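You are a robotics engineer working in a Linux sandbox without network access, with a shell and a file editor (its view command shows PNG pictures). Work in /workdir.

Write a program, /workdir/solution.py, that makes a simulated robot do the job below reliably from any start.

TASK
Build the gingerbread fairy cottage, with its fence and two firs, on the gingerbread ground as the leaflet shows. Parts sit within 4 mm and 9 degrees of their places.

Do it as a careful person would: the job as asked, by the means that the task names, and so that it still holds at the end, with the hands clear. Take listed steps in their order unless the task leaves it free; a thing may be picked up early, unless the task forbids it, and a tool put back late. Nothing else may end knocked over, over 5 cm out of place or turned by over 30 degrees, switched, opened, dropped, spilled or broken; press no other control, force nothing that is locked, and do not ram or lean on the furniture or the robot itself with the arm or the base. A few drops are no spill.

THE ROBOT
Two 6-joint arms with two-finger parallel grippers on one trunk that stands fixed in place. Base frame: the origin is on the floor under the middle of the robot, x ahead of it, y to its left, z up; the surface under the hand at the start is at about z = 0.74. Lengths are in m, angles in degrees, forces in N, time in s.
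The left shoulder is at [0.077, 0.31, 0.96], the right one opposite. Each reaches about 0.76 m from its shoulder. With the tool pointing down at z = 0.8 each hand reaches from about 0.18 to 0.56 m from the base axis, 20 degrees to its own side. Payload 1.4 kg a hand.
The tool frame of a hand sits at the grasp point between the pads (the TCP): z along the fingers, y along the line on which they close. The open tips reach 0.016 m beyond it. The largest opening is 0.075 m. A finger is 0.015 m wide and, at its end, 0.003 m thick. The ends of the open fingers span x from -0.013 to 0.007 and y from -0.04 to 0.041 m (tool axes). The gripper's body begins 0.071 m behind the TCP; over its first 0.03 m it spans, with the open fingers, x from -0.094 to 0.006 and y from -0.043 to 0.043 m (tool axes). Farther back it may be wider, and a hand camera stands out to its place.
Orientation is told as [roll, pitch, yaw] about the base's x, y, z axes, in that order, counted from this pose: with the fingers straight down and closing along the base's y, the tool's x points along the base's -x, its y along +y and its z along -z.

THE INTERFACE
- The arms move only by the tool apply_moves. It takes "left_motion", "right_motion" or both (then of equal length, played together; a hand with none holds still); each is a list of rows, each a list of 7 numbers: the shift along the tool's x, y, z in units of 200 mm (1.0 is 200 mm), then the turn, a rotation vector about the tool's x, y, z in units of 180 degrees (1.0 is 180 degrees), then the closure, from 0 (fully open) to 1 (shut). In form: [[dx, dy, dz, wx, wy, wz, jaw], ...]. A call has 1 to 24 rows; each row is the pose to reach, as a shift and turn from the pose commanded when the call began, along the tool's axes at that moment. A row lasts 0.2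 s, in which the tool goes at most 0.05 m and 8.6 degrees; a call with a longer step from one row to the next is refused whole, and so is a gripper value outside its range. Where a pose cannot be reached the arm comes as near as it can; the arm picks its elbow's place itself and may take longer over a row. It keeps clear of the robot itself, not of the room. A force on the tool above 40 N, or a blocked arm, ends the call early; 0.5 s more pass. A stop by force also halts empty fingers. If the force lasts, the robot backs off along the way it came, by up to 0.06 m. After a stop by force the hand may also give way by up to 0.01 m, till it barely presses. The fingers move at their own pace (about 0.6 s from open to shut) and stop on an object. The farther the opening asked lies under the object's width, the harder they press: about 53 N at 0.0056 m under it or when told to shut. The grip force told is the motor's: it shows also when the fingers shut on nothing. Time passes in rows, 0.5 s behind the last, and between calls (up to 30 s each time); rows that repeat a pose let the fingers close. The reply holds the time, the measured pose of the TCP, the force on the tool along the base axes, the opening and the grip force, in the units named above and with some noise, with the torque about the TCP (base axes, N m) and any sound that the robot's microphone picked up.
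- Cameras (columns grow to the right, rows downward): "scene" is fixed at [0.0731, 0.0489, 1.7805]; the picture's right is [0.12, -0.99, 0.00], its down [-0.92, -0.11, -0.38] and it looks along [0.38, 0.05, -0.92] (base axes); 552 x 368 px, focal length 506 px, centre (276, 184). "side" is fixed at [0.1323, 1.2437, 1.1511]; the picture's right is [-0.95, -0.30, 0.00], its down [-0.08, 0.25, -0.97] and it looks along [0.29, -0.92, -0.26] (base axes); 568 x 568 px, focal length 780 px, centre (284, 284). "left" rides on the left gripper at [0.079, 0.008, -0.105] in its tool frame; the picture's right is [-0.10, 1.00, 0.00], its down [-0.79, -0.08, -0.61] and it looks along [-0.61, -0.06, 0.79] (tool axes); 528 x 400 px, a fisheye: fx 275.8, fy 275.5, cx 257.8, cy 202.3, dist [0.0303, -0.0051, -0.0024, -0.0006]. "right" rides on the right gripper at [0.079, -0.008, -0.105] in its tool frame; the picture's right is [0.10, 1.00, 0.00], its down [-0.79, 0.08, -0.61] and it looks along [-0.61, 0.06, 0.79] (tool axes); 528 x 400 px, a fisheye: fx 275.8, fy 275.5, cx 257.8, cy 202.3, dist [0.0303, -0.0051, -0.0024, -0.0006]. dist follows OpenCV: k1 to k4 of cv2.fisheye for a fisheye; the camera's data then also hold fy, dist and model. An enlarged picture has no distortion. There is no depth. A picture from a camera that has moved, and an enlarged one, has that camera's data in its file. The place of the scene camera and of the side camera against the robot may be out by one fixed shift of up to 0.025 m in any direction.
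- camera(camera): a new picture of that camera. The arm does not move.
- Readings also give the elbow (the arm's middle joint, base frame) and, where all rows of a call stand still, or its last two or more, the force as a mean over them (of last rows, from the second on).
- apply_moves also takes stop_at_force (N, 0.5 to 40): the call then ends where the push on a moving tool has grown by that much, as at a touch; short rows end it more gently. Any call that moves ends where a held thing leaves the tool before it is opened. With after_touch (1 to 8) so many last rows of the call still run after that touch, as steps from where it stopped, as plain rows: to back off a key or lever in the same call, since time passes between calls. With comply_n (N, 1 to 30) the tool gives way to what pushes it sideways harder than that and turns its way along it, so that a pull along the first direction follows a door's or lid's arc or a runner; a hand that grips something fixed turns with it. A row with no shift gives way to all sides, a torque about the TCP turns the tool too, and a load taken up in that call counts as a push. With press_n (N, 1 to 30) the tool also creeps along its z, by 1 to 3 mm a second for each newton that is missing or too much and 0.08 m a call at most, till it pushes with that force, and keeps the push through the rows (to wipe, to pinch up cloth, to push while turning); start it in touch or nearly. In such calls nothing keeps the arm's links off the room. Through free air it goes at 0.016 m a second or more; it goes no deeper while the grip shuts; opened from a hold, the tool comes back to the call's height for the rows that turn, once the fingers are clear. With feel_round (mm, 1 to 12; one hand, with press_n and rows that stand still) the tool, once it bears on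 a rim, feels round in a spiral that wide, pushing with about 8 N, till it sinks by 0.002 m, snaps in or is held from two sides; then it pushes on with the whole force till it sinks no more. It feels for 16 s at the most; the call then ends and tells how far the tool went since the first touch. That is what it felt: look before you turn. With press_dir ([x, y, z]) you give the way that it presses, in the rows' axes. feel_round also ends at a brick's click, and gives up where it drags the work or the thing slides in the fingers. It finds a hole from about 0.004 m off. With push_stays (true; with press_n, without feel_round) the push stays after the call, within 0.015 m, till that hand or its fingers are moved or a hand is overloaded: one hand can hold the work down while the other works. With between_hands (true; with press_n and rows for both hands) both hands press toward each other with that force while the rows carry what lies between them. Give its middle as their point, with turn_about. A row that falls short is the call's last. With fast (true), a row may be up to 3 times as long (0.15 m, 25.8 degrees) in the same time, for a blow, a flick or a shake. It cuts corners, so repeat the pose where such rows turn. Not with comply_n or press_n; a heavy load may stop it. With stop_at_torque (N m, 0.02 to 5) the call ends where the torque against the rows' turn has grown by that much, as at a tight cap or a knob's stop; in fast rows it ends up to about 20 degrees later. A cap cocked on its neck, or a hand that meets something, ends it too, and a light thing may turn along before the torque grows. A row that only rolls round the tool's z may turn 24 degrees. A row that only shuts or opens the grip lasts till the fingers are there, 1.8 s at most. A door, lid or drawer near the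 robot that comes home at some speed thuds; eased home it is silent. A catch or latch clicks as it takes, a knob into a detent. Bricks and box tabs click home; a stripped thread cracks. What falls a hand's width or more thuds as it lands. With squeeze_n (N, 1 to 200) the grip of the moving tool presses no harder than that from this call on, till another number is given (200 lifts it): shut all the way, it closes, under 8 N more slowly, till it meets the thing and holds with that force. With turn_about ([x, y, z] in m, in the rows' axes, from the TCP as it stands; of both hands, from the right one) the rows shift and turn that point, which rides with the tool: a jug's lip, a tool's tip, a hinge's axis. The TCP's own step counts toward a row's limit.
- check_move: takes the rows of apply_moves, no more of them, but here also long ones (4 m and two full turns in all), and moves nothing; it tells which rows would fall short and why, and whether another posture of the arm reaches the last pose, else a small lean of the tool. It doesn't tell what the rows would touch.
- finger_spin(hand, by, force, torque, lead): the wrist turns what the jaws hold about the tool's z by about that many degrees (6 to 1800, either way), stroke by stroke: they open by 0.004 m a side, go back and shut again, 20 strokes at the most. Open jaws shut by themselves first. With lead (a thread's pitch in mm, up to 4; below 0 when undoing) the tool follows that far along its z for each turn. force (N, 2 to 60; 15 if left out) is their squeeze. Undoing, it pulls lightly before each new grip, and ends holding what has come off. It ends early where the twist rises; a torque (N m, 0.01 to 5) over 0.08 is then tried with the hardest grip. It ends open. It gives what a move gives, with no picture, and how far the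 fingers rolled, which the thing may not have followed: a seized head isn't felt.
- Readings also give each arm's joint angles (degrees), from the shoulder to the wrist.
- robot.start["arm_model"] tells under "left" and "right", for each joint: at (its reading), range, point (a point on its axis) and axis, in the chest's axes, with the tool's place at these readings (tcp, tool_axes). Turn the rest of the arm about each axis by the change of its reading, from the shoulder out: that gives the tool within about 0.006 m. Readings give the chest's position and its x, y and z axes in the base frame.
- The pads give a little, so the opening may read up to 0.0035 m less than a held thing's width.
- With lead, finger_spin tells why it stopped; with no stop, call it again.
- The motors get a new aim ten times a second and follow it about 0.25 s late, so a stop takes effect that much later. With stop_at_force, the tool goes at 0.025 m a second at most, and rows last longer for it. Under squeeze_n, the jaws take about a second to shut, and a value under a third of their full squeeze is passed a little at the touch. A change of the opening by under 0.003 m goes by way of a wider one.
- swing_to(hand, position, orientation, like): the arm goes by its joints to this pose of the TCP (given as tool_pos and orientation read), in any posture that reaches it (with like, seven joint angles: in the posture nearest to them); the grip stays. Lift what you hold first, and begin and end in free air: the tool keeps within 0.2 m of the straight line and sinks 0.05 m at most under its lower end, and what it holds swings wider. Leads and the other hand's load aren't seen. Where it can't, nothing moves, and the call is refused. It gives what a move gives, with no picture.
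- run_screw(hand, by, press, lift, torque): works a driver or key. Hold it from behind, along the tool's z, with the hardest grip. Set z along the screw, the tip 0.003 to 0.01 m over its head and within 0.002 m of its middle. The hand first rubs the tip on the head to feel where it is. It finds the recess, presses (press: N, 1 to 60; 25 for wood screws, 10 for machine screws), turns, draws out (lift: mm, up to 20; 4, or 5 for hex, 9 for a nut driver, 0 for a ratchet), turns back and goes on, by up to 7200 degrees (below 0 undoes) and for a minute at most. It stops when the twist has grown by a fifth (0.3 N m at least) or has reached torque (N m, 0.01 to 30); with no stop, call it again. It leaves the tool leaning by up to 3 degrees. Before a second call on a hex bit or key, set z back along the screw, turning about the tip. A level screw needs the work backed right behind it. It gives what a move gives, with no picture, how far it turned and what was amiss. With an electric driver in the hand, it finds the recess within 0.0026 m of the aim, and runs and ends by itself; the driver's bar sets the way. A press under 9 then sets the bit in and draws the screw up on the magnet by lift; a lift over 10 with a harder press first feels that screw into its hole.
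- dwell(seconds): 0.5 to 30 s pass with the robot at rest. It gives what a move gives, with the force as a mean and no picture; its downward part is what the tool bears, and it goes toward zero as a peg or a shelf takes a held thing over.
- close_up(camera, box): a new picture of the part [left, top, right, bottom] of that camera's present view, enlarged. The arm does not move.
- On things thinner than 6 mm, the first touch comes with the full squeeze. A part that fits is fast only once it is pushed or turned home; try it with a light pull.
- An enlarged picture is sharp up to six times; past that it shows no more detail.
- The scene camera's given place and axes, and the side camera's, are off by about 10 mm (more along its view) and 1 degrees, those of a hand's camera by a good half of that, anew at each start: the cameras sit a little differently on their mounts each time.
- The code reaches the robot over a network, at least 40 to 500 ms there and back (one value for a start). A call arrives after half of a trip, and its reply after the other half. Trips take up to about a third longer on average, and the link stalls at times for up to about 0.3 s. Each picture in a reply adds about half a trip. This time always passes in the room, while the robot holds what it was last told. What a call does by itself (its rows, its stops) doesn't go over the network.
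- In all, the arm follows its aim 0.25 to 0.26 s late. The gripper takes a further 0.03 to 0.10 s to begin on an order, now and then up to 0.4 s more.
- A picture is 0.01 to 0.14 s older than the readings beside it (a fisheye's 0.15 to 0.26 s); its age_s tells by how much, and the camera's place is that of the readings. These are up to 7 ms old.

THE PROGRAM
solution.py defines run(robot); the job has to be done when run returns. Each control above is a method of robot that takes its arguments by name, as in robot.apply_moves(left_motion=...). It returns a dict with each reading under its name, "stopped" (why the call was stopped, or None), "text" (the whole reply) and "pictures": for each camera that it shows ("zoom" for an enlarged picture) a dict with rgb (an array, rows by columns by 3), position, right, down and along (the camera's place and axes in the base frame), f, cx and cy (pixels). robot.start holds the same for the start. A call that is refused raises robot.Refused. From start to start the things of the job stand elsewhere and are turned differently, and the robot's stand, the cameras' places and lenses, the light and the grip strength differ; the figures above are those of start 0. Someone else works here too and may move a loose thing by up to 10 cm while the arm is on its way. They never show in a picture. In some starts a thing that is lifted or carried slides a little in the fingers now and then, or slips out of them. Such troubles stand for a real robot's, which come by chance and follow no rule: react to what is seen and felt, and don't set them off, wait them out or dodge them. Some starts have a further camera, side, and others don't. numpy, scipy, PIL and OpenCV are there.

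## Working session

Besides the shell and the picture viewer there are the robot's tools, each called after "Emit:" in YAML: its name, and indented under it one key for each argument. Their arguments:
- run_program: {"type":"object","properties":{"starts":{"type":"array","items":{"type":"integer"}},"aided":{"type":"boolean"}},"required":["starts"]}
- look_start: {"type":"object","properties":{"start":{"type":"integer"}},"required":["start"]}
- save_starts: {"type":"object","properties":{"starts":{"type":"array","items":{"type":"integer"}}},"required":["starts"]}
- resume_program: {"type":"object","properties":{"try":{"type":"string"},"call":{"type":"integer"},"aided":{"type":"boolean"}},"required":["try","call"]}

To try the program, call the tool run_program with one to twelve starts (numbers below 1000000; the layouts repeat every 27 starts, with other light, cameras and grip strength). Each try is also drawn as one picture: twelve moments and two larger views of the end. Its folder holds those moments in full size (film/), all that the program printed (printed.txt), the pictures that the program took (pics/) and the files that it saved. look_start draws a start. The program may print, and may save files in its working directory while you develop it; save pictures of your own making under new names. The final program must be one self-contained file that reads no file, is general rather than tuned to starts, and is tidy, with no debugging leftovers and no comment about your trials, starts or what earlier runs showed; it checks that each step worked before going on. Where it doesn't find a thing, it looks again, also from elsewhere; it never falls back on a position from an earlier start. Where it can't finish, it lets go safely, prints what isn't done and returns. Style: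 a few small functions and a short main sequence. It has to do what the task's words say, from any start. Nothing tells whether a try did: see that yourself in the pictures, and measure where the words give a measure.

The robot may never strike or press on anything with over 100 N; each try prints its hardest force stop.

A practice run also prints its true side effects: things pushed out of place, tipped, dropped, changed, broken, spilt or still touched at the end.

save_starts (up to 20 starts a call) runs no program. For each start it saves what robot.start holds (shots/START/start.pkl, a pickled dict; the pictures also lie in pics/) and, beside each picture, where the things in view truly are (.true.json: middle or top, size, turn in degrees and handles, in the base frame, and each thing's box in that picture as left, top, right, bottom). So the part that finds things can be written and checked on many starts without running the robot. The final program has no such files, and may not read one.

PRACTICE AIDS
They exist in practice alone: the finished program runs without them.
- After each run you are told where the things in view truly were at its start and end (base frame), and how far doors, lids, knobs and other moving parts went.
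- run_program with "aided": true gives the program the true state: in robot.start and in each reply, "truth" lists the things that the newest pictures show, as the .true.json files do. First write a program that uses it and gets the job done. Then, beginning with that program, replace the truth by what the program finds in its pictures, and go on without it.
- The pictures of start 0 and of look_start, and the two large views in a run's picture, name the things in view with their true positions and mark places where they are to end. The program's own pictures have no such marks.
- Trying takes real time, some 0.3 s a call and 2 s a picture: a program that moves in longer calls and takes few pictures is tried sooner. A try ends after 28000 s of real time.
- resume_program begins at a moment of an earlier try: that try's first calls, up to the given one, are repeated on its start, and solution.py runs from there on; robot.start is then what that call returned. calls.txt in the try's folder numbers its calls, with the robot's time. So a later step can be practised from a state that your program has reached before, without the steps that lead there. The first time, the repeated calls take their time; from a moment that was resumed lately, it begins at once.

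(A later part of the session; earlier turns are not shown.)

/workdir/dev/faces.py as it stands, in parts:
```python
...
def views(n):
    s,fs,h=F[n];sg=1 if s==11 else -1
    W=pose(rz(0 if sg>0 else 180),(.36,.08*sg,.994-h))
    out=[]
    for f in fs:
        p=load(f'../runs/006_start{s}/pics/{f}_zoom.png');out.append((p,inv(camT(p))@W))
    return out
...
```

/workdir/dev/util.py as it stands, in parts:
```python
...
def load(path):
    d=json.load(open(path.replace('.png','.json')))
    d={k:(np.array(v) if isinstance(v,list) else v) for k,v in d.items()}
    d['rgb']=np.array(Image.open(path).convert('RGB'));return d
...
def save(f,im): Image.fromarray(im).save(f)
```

```bash
cd /workdir; cat dev/kin.py dev/util.py dev/arm0.py dev/gfit.py
```

```text
import numpy as np
from scipy.spatial.transform import Rotation as Rot
R0=np.diag([-1.,1,-1])
def rot(v): return Rot.from_rotvec(v).as_matrix()
def rx(a): return rot([np.radians(a),0,0])
def ry(a): return rot([0,np.radians(a),0])
def rz(a): return rot([0,0,np.radians(a)])
def pose(R=np.eye(3),p=(0,0,0)):
    T=np.eye(4);T[:3,:3]=R;T[:3,3]=p;return T
def inv(T): return pose(T[:3,:3].T,-T[:3,:3].T@T[:3,3])
def from_rpy(p,o): return pose(Rot.from_euler('xyz',o,degrees=True).as_matrix()@R0,p)
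def to_rpy(T): return Rot.from_matrix(T[:3,:3]@R0).as_euler('xyz',degrees=True)
SIGN={'left':1,'right':-1}
LIM=np.array([[-148,173],[-88,118],[2,175],[-88,88],[2,178],[-118,118]],float)
L1,L2,BEND,L3,L4,OFF=0.264,np.hypot(.245,.06),np.degrees(np.arctan2(.06,.245)),0.074,0.1665,0.044
def fk(hand,q):
    s=SIGN[hand]
    T=pose(rz(-s*q[0]),(0.06,0.3*s,0.96))@pose(ry(q[1]),(0.02,0,0))@pose(ry(q[2]),(0,0,L1))@pose(ry(q[3]),(-.06,0,.245))
    T=T@pose(rx(-s*(q[4]-90)),(0,0,L3))@pose(rz(-s*q[5]))@pose(p=(OFF,0,L4))
    return T
def ik(hand,T):
    s=SIGN[hand]
    W=T[:3,3]-L4*T[:3,2]-OFF*T[:3,0]-(0.06,0.3*s,0.96)
    a=np.degrees(np.arctan2(W[1],W[0]))
    R=rz(-a)@T[:3,:3]
    z=R[:,2]
    pitch=np.degrees(np.arctan2(z[0],z[2]))%360
    lean=np.degrees(np.arcsin(np.clip(-z[1],-1,1)))
    M=(ry(pitch)@rx(lean)).T@R
    roll=np.degrees(np.arctan2(M[1,0],M[0,0]))
    r=np.hypot(W[0],W[1])-0.02-L3*np.sin(np.radians(pitch)); h=W[2]-L3*np.cos(np.radians(pitch))
    c=(r*r+h*h-L1**2-L2**2)/(2*L1*L2)
    if abs(c)>1: return None
    e=np.arccos(c)
    q2=np.degrees(np.arctan2(r,h)-np.arctan2(L2*np.sin(e),L1+L2*np.cos(e)))
    q3=np.degrees(e)+BEND
    return np.array([-s*a,q2,q3,pitch-q2-q3,90-s*lean,-s*roll])
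def margin(hand,T):
    q=ik(hand,T)
    if q is None: return -99
    return min((q-LIM[:,0]).min(),(LIM[:,1]-q).min(),q[2]-BEND-10)
if __name__=='__main__':
    np.set_printoptions(precision=4,suppress=True)
    for h,q,p,o in [('left',[-31.0,5.2,103.9,70.6,90.7,-30.8],[0.2694,0.4539,0.959],[.7,.1,.1]),('left',[10.5,23.6,83.0,73.2,89.7,55.2],[0.4008,0.199,0.9494],[-.3,.1,44.6]),('right',[-35.9,5.2,103.7,71.2,90.5,-36.0],[0.2536,-0.4742,0.9603],[-.3,.5,.1])]:
        T=fk(h,q);print(T[:3,3]-p,to_rpy(T)-o, ik(h,from_rpy(p,o))-q)
    for z in(0.76,0.8,0.85,0.9,0.95):
        print(z,[ (t,max([x for x in np.arange(.2,.9,.002) if margin('left',pose(ry(-t)@rz(90)@R0,(x,.3-.044,z)))>1]).round(3)) for t in (0,5,10,15,20,30,45)])
import json, numpy as np, cv2
from PIL import Image
from kin import *
np.set_printoptions(precision=4,suppress=True,linewidth=160)
def load(path):
    d=json.load(open(path.replace('.png','.json')))
    d={k:(np.array(v) if isinstance(v,list) else v) for k,v in d.items()}
    d['rgb']=np.array(Image.open(path).convert('RGB'));return d
def camT(p):
    R=np.c_[p['right'],p['down'],p['along']];u,_,v=np.linalg.svd(R)
    return pose(u@v,p['position'])
def proj(p,X):
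    "X in camera frame"
    x,y,z=X[...,0],X[...,1],X[...,2]
    if p.get('model')=='fisheye':
        r=np.hypot(x,y)+1e-12;t=np.arctan2(r,z);k=p['dist'];t2=t*t
        s=t*(1+t2*(k[0]+t2*(k[1]+t2*(k[2]+t2*k[3]))))/r
    else: s=1/z
    return np.stack([p['cx']+p['f']*x*s,p['cy']+p.get('fy',p['f'])*y*s],-1)
def app(T,X): return np.asarray(X)@T[:3,:3].T+T[:3,3]
def rectify(p,Tc,xr,yr,s=5,grid=True):
    "Tc: plane frame in camera; ranges mm; image y up"
    xs=np.arange(xr[0],xr[1],1/s)+.5/s;ys=np.arange(yr[1],yr[0],-1/s)-.5/s
    X,Y=np.meshgrid(xs,ys)
    uv=proj(p,app(Tc,np.stack([X,Y,0*X],-1)/1000)).astype(np.float32)
    im=cv2.remap(p['rgb'],uv[...,0],uv[...,1],cv2.INTER_CUBIC)
    if grid:
        o=im.copy()
        for x in range(int(np.ceil(xr[0]/10))*10,int(xr[1]),10):
            u=int((x-xr[0])*s);cv2.line(o,(u,0),(u,im.shape[0]),(0,255,255),1);cv2.putText(im,str(x),(u+1,10),0,.35,(0,0,255));cv2.putText(o,str(x),(u+1,10),0,.35,(0,0,255))
        for y in range(int(np.ceil(yr[0]/10))*10,int(yr[1]),10):
            v=int((yr[1]-y)*s);cv2.line(o,(0,v),(im.shape[1],v),(0,255,255),1);cv2.putText(im,str(y),(0,v-2),0,.35,(0,0,255));cv2.putText(o,str(y),(0,v-2),0,.35,(0,0,255))
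        im=cv2.addWeighted(im,.7,o,.3,0)
    return im
def save(f,im): Image.fromarray(im).save(f)
from util import *
import pickle,time
LOG=[]
class Arm:
    def __init__(s,robot,name):
        s.robot=robot;s.name=name;s.take(robot.start);s.cmd=s.T.copy();s.jaw=0
    def take(s,r):
        n=s.name
        s.r=r;s.T=from_rpy(r[n+'_tool_pos'],r[n+'_orientation']);s.q=np.delete(r[n+'_joint angles'],2);s.F=np.array(r[n+'_contact_force']);s.w=r[n+'_width']
    def path(s,poses,jaw=None,**kw):
        if jaw is not None: s.jaw=jaw
        for i in range(0,len(poses),24):
            rows=[]
            for T in poses[i:i+24]:
                D=inv(s.cmd)@T
                rows.append([*map(float,D[:3,3]/.2),*map(float,Rot.from_matrix(D[:3,:3]).as_rotvec()/np.pi),float(s.jaw)])
            r=s.robot.apply_moves(**{s.name+'_motion':rows},**kw);s.take(r)
            if r['stopped']:
                print('STOP',r['stopped'],'|',r['text'][:300].replace('\n','; '));s.cmd=s.T.copy();break
            s.cmd=poses[i:i+24][-1].copy()
        LOG.append(('move',s.name,s.cmd.copy(),{k:v for k,v in r.items() if k not in('pictures','text')}))
        return r
    def line(s,A,B,step=.045,ang=8):
        v=Rot.from_matrix(B[:3,:3]@A[:3,:3].T).as_rotvec()
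        n=int(max(1,np.ceil(np.linalg.norm(B[:3,3]-A[:3,3])/step),np.ceil(np.degrees(np.linalg.norm(v))/ang)))
        return [pose(rot(v*k/n)@A[:3,:3],A[:3,3]+(B[:3,3]-A[:3,3])*k/n) for k in range(1,n+1)]
    def go(s,*Ts,jaw=None,hold=0,step=.045,**kw):
        ps=[];A=s.cmd
        for T in Ts: ps+=s.line(A,T,step);A=T
        return s.path(ps+[ps[-1]]*hold,jaw,**kw)
    def grip(s,jaw,**kw): return s.path([s.cmd],jaw,**kw)
    def err(s):
        return np.r_[(s.T[:3,3]-s.cmd[:3,3])*1e3,np.degrees(Rot.from_matrix(s.T[:3,:3]@s.cmd[:3,:3].T).as_rotvec())]
    def look(s,tag='',box=None):
        r=s.robot.camera(camera=s.name) if box is None else s.robot.close_up(camera=s.name,box=box)
        p=list(r['pictures'].values())[0]
        LOG.append(('pic',s.name,tag,p,s.T.copy(),s.q.copy(),s.w,r.get('truth')))
        return p
def dump(): pickle.dump(LOG,open('log.pkl','wb'))
def thing(r,name,k=0): return [t for t in r['truth'] if t['name']==name][k]
def down(p,yaw=0,pitch=0,roll=0): return pose(rz(yaw)@ry(-pitch)@rx(roll)@R0,p)
def jpath(arm,T,step=.045,ang=8):
    "joint-space interpolation to T"
    a=ik(arm.name,arm.cmd);b=ik(arm.name,T);assert margin(arm.name,T)>0,(ik(arm.name,T),T)
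    for n in range(1,200):
        ps=[arm.cmd]+[fk(arm.name,a+(b-a)*k/n) for k in range(1,n+1)]
        if all(np.linalg.norm(A[:3,3]-B[:3,3])<step and np.degrees(Rot.from_matrix(A[:3,:3].T@B[:3,:3]).magnitude())<ang for A,B in zip(ps,ps[1:])): return ps[1:]
def jgo(arm,T,hold=0,jaw=None,**kw):
    ps=jpath(arm,T);return arm.path(ps+[ps[-1]]*hold,jaw,**kw)
def box_for(p,X,half):
    u,v=proj(p,app(inv(camT(p)),np.array(X)));h,w=p['rgb'].shape[:2]
    return [float(max(0,u-half)),float(max(0,v-half)),float(min(w,u+half)),float(min(h,v+half))]
from util import *
from scipy.optimize import least_squares
SL=np.array([[-55,65,61,6],[-55,-15,61,6],[-76,-41,6,18],[0,-80,48,6],[95,52,27,6],[98,-45,27,6]],float)
def ring_pts(SL,step=3,base=SL.copy()):
    P=[];D=[]
    for (x,y,a,b),(_,_,a0,b0) in zip(SL,base):
        for s in(1,-1):
            n=max(2,int(2*(a0-2.5)/step))
            for t in np.linspace(-1,1,n): P.append((x+t*(a-2.5),y+s*b,.3));D.append((1,0,0))
            n=max(3,int(2*(b0-2.5)/step))
            for t in np.linspace(-1,1,n): P.append((x+s*a,y+t*(b-2.5),.3));D.append((0,1,0))
    return np.array(P)/1e3,np.array(D,float)
def samp(im,uv): return cv2.remap(im,uv[...,0].astype(np.float32),uv[...,1].astype(np.float32),cv2.INTER_LINEAR)
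def geo(p,T,P,D):
    uv=proj(p,app(T,P));t=proj(p,app(T,P+1e-4*D))-uv;t/=np.linalg.norm(t,axis=1)[:,None]
    return uv,np.c_[-t[:,1],t[:,0]]
def white(p):
    b=p['rgb'].astype(np.float32)[...,2];return b
def ridge(p,uv,n,reach,w=1.5):
    im=white(p);s=np.arange(-reach-4,reach+4.01,.25)
    pr=samp(im,uv[:,None]+s[None,:,None]*n[:,None])
    from scipy.ndimage import gaussian_filter1d as g
    r=-g(pr,4*.7,axis=1,order=2)[:,16:-16];s=s[16:-16]
    k=np.clip((r*np.exp(-.5*(s/reach)**2)).argmax(1),1,len(s)-2);i=np.arange(len(k))
    for _ in range(3): k=np.clip(k+np.sign(r[i,k+1]-r[i,k-1]).astype(int)*(np.maximum(r[i,k+1],r[i,k-1])>r[i,k]),1,len(s)-2)
    a,b,c=r[i,k-1],r[i,k],r[i,k+1]
    return s[k]+.25*np.clip(.5*(a-c)/(a-2*b+c-1e-9),-1,1),b*16
def tw(x): return pose(rot(x[:3]),x[3:6])
def fit(p,T,SL=SL):
    P,D=ring_pts(SL)
    im=white(p);r=cv2.GaussianBlur(im,(0,0),1)-cv2.GaussianBlur(im,(0,0),3)
    r=cv2.GaussianBlur(np.clip(r,0,12),(0,0),1.5)
    best=(-1,)
    z=p['f']/276
    for a in np.arange(-6,6.1,1.5):
      for sc in (.96,1,1.04):
        uv=proj(p,app(T,P));c=uv.mean(0);uv=(uv-c)@rz(a)[:2,:2].T*sc+c
        g=np.arange(-36,37,2)*z;S=np.stack(np.meshgrid(g,g),-1).reshape(-1,2)
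        v=samp(r,S[:,None]+uv[None,::2]).sum(1)
        if v.max()>best[0]: best=(v.max(),uv+S[v.argmax()])
    x=least_squares(lambda x:(proj(p,app(T@tw(x),P))-best[1]).ravel(),np.zeros(6)).x;T=T@tw(x)
    for reach in(4,3,3,2,2,1.5,1.5):
        uv,n=geo(p,T,P,D);o,q=ridge(p,uv,n,reach*max(1,z*.6));ok=q>4
        tgt=uv+o[:,None]*n
        f=lambda x:((proj(p,app(T@tw(x),P))-tgt)*n).sum(1)[ok]
        x=least_squares(f,np.zeros(6),loss='cauchy',f_scale=reach/5).x;res=f(x);T=T@tw(x)
    return T,dict(ok=ok,tgt=tgt,n=n,res=res)
```

```bash
cd /workdir; ls v | head -100; ls start0/pics runs/002_start0/pics; cat dev/faces.py; cat mont.py; cat ls_truth.py
```

```text
a.png
b.png
c.png
runs/002_start0/pics:
000_left.json
000_left.png
000_right.json
000_right.png
000_scene.json
000_scene.png
000_side.json
000_side.png
001_zoom.json
001_zoom.png
002_zoom.json
002_zoom.png
003_zoom.json
003_zoom.png
004_zoom.json
004_zoom.png
005_zoom.json
005_zoom.png
006_zoom.json
006_zoom.png
007_zoom.json
007_zoom.png
008_zoom.json
008_zoom.png
009_zoom.json
009_zoom.png
011_zoom.json
011_zoom.png
012_zoom.json
012_zoom.png
013_zoom.json
013_zoom.png
014_zoom.json
014_zoom.png
015_zoom.json
015_zoom.png

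start0/pics:
000_left.json
000_left.png
000_right.json
000_right.png
000_scene.json
000_scene.png
000_side.json
000_side.png
from util import *
F={'wall':(11,['012','015'],.06),'dgab':(11,['035','038'],.13),'wgab':(11,['057','061'],.13),'door':(9,['012','016'],.058),'fence':(9,['036','039'],.05),'fork':(9,['059','063'],.084),'point':(9,['083','086'],.092)}
def views(n):
    s,fs,h=F[n];sg=1 if s==11 else -1
    W=pose(rz(0 if sg>0 else 180),(.36,.08*sg,.994-h))
    out=[]
    for f in fs:
        p=load(f'../runs/006_start{s}/pics/{f}_zoom.png');out.append((p,inv(camT(p))@W))
    return out
FACE=pose(rx(90),(0,-.0035,0))
import sys
from PIL import Image
def mont(files,out,cols=2,scale=1):
    ims=[Image.open(f).convert('RGB') for f in files]
    ims=[i.resize((int(i.width*scale),int(i.height*scale)),Image.LANCZOS) for i in ims]
    w=max(i.width for i in ims);h=max(i.height for i in ims)
    rows=(len(ims)+cols-1)//cols
    M=Image.new('RGB',(w*cols,h*rows))
    for k,i in enumerate(ims): M.paste(i,((k%cols)*w,(k//cols)*h))
    M.save(out)
if __name__=='__main__':
    mont(sys.argv[4:],sys.argv[1],int(sys.argv[2]),float(sys.argv[3]))
import json,sys,pickle
for s in sys.argv[1:]:
    t=json.load(open(f'shots/{s}/pics/000_scene.true.json'))['things']
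    st=pickle.load(open(f'shots/{s}/start.pkl','rb'))
    print('START',s, st['chest position'], st['left_tool_pos'], st['right_tool_pos'], list(st['pictures']), st['pictures']['scene']['position'], st['pictures']['scene']['rgb'].shape,st['pictures']['scene']['f'])
    print('  '+' | '.join(f"{x['name'].replace('cottage ','').replace(' half','').replace('gingerbread ','')} {x['centre'][0]:.3f},{x['centre'][1]:.3f},{x['centre'][2]:.3f} {x.get('yaw')}/{x.get('tilt')}" for x in t))
```

View /workdir/start0/pics/000_scene.png

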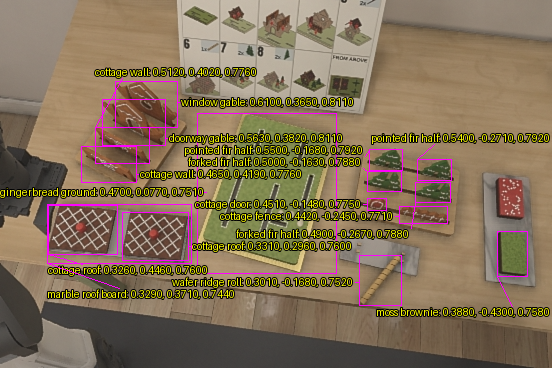

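View /workdir/start0/pics/000_side.png

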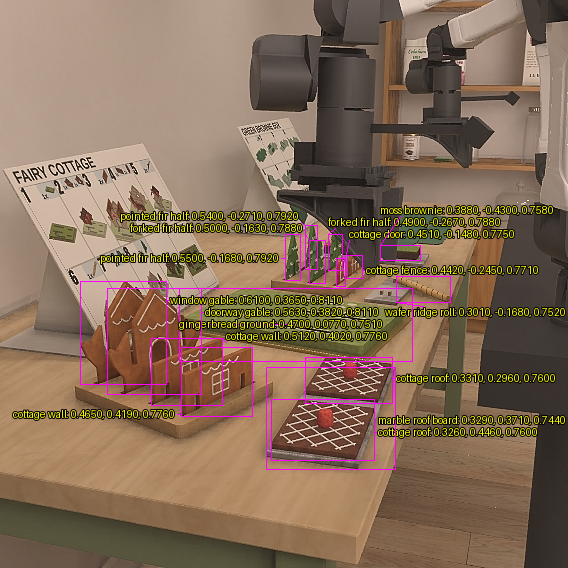

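```bash
cd /workdir; python3 mont.py v/a.png 3 1 runs/002_start0/pics/00[1-9]_zoom.png; python3 mont.py v/b.png 3 1 runs/002_start0/pics/01[1-5]_zoom.png; python3 - <<'E'
import pickle,numpy as np
from PIL import Image
ims=[]
for s in range(14):
    st=pickle.load(open(f'shots/{s}/start.pkl','rb'))
    im=Image.fromarray(np.array(st['pictures']['scene']['rgb'],np.uint8));print(s,im.size,st['pictures']['scene']['f'],st['pictures']['scene']['position'],list(st['pictures']))
    im.save(f'v/s{s}.png')
E
python3 mont.py v/c.png 4 0.9 v/s{0,1,2,3,4,5,6,7,8,9,10,11,12,13}.png
```

```text
0 (552, 368) 505.5 [0.0731 0.0489 1.7805] ['scene', 'right', 'left', 'side']
1 (552, 368) 363.8 [0.557  0.1998 1.9054] ['scene', 'right', 'left', 'side']
2 (552, 368) 345.7 [ 0.4492 -0.047   1.9196] ['scene', 'right', 'left', 'side']
3 (552, 368) 505.5 [0.069  0.2785 2.2086] ['scene', 'right', 'left', 'side']
4 (552, 368) 425.3 [0.2963 0.0636 1.8939] ['scene', 'right', 'left', 'side']
5 (552, 368) 349.0 [ 0.1897 -0.1311  1.8293] ['scene', 'right', 'left', 'side']
6 (552, 368) 416.7 [0.0671 0.0541 1.8041] ['scene', 'right', 'left', 'side']
7 (552, 368) 505.5 [0.0431 0.1055 2.1779] ['scene', 'right', 'left', 'side']
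8 (552, 368) 387.4 [0.2931 0.0813 1.8379] ['scene', 'right', 'left', 'side']
9 (552, 368) 505.5 [0.0236 0.0948 1.7472] ['scene', 'right', 'left', 'side']
10 (552, 368) 505.5 [0.0761 0.0163 2.1783] ['scene', 'right', 'left', 'side']
11 (552, 368) 439.7 [0.5759 0.1054 1.8469] ['scene', 'right', 'left', 'side']
12 (552, 368) 332.1 [ 0.1854 -0.1014  1.8165] ['scene', 'right', 'left', 'side']
13 (552, 368) 421.6 [0.1747 0.0441 1.8574] ['scene', 'right', 'left', 'side']
```

View /workdir/v/a.png

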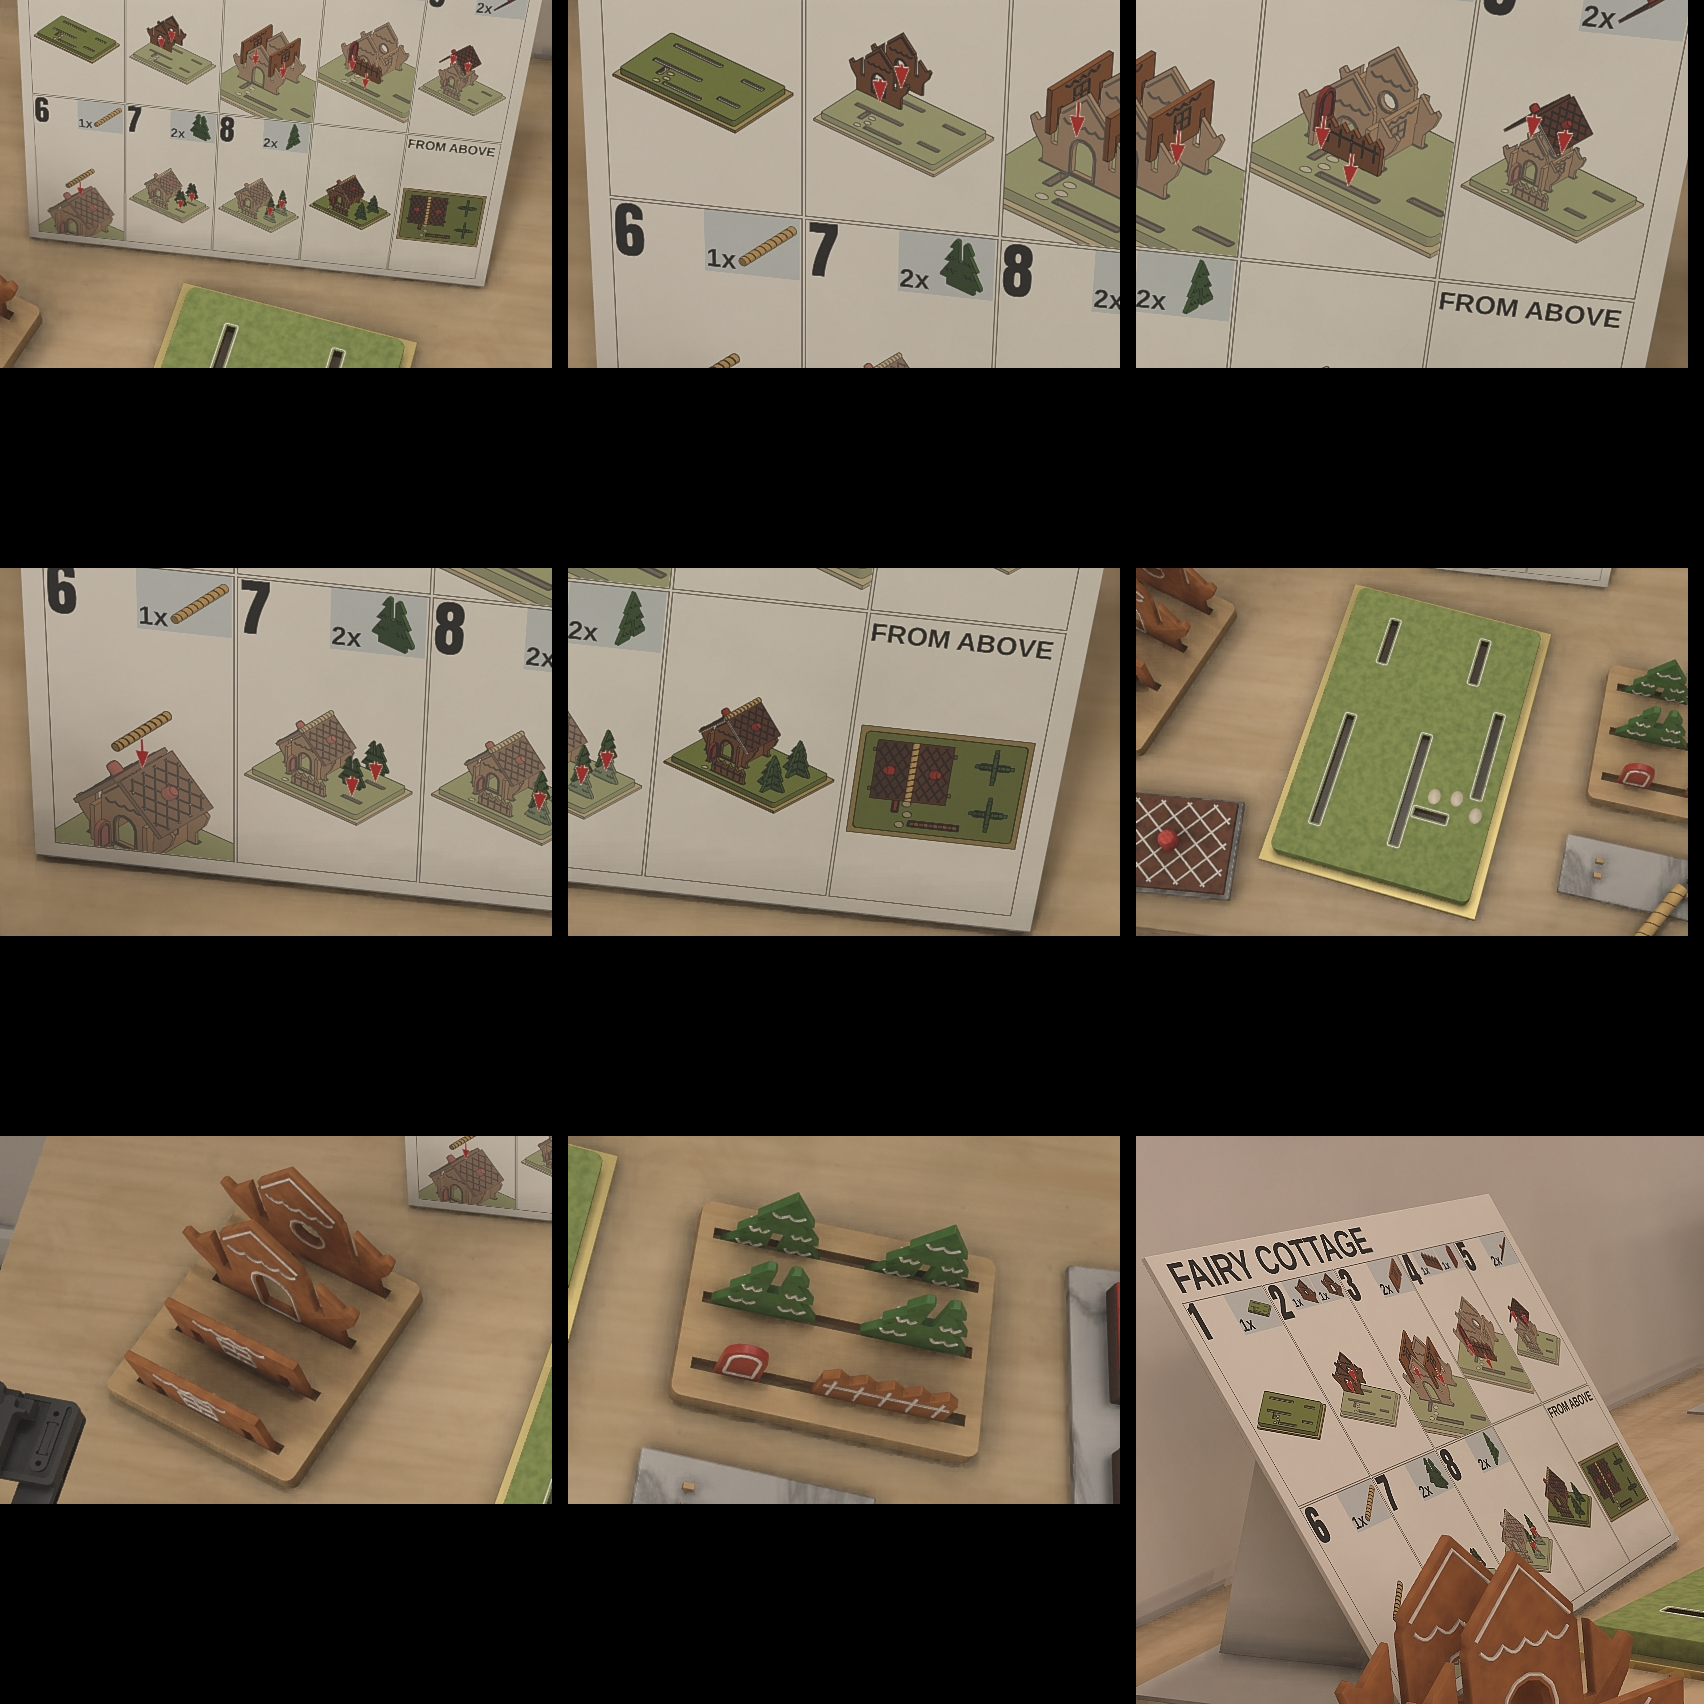

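View /workdir/v/c.png

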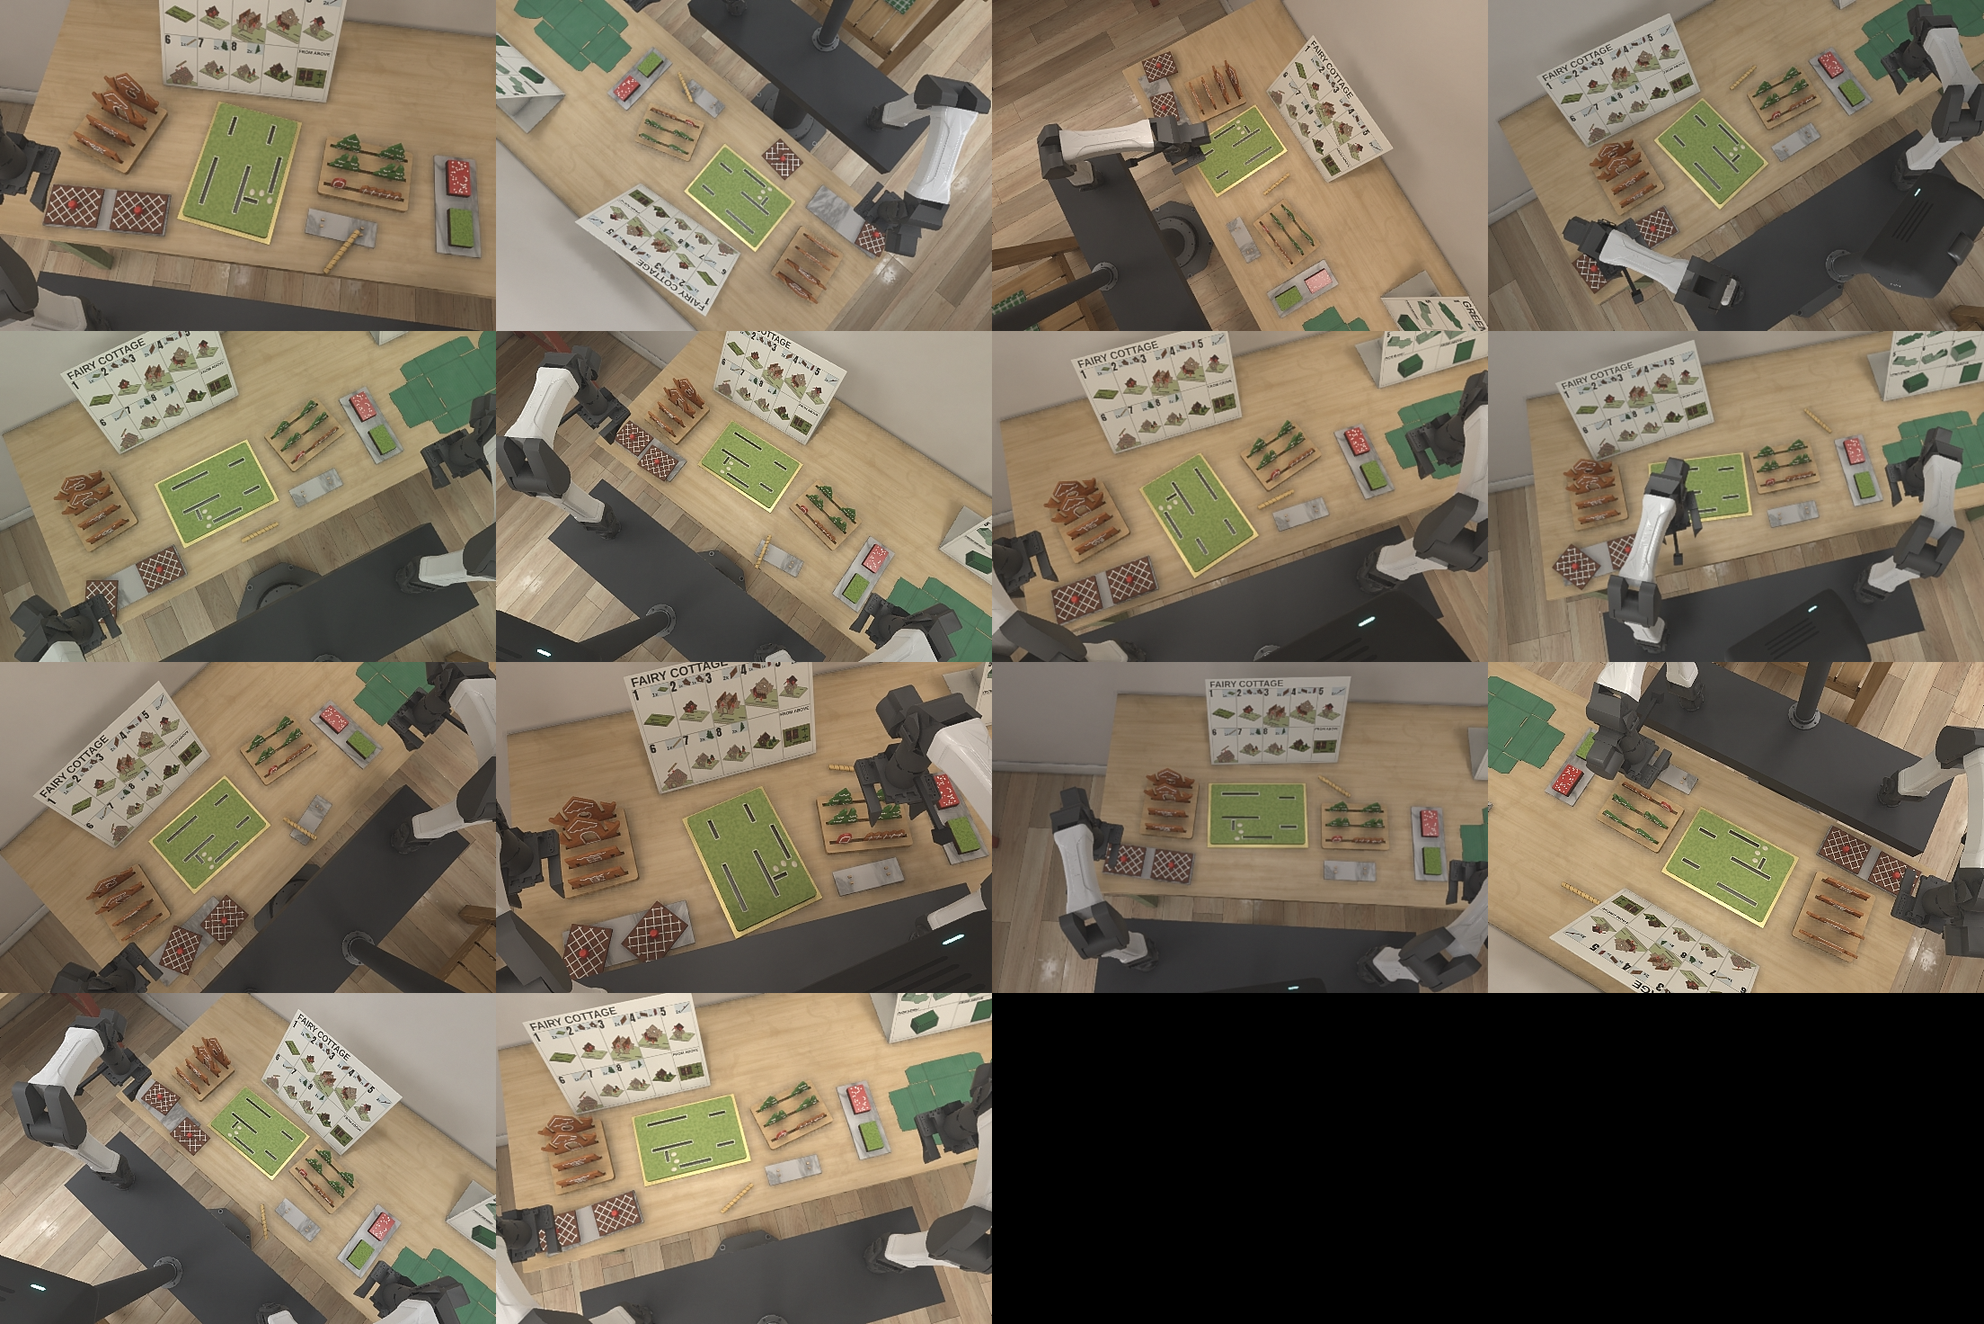

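```bash
cd /workdir/dev; python3 - <<'E'
from faces import *
import json
ims=[]
for n in F:
    for p,T in views(n):
        ims.append(p['rgb'])
from PIL import Image
M=Image.new('RGB',(528*4,528*4))
for k,i in enumerate(ims): M.paste(Image.fromarray(i),((k%4)*528,(k//4)*528))
M.save('../v/a.png')
t=json.load(open('../shots/0/pics/000_scene.true.json'))
print(t.keys())
for x in t['things']: print({k:v for k,v in x.items() if k not in('box',)})
E
```

```text
dict_keys(['time_s', 'things'])
{'name': 'gingerbread ground', 'centre': [0.47, 0.077, 0.751], 'size': [0.32, 0.22, 0.022], 'yaw': -9.0, 'tilt': 0, 'foot_top_z': [0.74, 0.762]}
{'name': 'doorway gable', 'centre': [0.563, 0.382, 0.811], 'size': [0.156, 0.007, 0.13], 'yaw': -111.0, 'tilt': 4, 'foot_top_z': [0.746, 0.876]}
{'name': 'window gable', 'centre': [0.61, 0.365, 0.811], 'size': [0.156, 0.007, 0.13], 'yaw': -111.0, 'tilt': 4, 'foot_top_z': [0.746, 0.876]}
{'name': 'cottage door', 'centre': [0.451, -0.148, 0.775], 'size': [0.03, 0.007, 0.058], 'yaw': -95.0, 'tilt': 0, 'foot_top_z': [0.746, 0.804]}
{'name': 'cottage fence', 'centre': [0.442, -0.245, 0.771], 'size': [0.09, 0.007, 0.05], 'yaw': -95.0, 'tilt': 0, 'foot_top_z': [0.746, 0.796]}
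{'name': 'cottage wall', 'centre': [0.465, 0.419, 0.776], 'size': [0.116, 0.007, 0.06], 'yaw': -111.0, 'tilt': 0, 'foot_top_z': [0.746, 0.806]}
{'name': 'forked fir half', 'centre': [0.5, -0.163, 0.788], 'size': [0.072, 0.007, 0.084], 'yaw': -95.0, 'tilt': 0, 'foot_top_z': [0.746, 0.83]}
{'name': 'pointed fir half', 'centre': [0.55, -0.168, 0.792], 'size': [0.072, 0.007, 0.092], 'yaw': -95.0, 'tilt': 0, 'foot_top_z': [0.746, 0.838]}
{'name': 'cottage wall', 'centre': [0.512, 0.402, 0.776], 'size': [0.116, 0.007, 0.06], 'yaw': -111.0, 'tilt': 0, 'foot_top_z': [0.746, 0.806]}
{'name': 'forked fir half', 'centre': [0.49, -0.267, 0.788], 'size': [0.072, 0.007, 0.084], 'yaw': -95.0, 'tilt': 0, 'foot_top_z': [0.746, 0.83]}
{'name': 'pointed fir half', 'centre': [0.54, -0.271, 0.792], 'size': [0.072, 0.007, 0.092], 'yaw': -95.0, 'tilt': 0, 'foot_top_z': [0.746, 0.838]}
{'name': 'cottage roof', 'centre': [0.326, 0.446, 0.76], 'size': [0.092, 0.12, 0.025], 'yaw': 2.0, 'tilt': 0, 'foot_top_z': [0.748, 0.773]}
{'name': 'cottage roof', 'centre': [0.331, 0.296, 0.76], 'size': [0.092, 0.12, 0.025], 'yaw': 2.0, 'tilt': 0, 'foot_top_z': [0.748, 0.773]}
{'name': 'wafer ridge roll', 'centre': [0.301, -0.168, 0.752], 'size': [0.013, 0.12, 0.013], 'yaw': 88.0, 'tilt': 98, 'foot_top_z': [0.739, 0.765]}
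{'name': 'marble roof board', 'centre': [0.329, 0.371, 0.744], 'size': [0.28, 0.1, 0.008], 'yaw': -88.0, 'tilt': 0, 'foot_top_z': [0.74, 0.748]}
{'name': 'moss brownie', 'centre': [0.388, -0.43, 0.758], 'size': [0.05, 0.085, 0.02], 'yaw': -90.0, 'tilt': 0, 'foot_top_z': [0.748, 0.768]}
```

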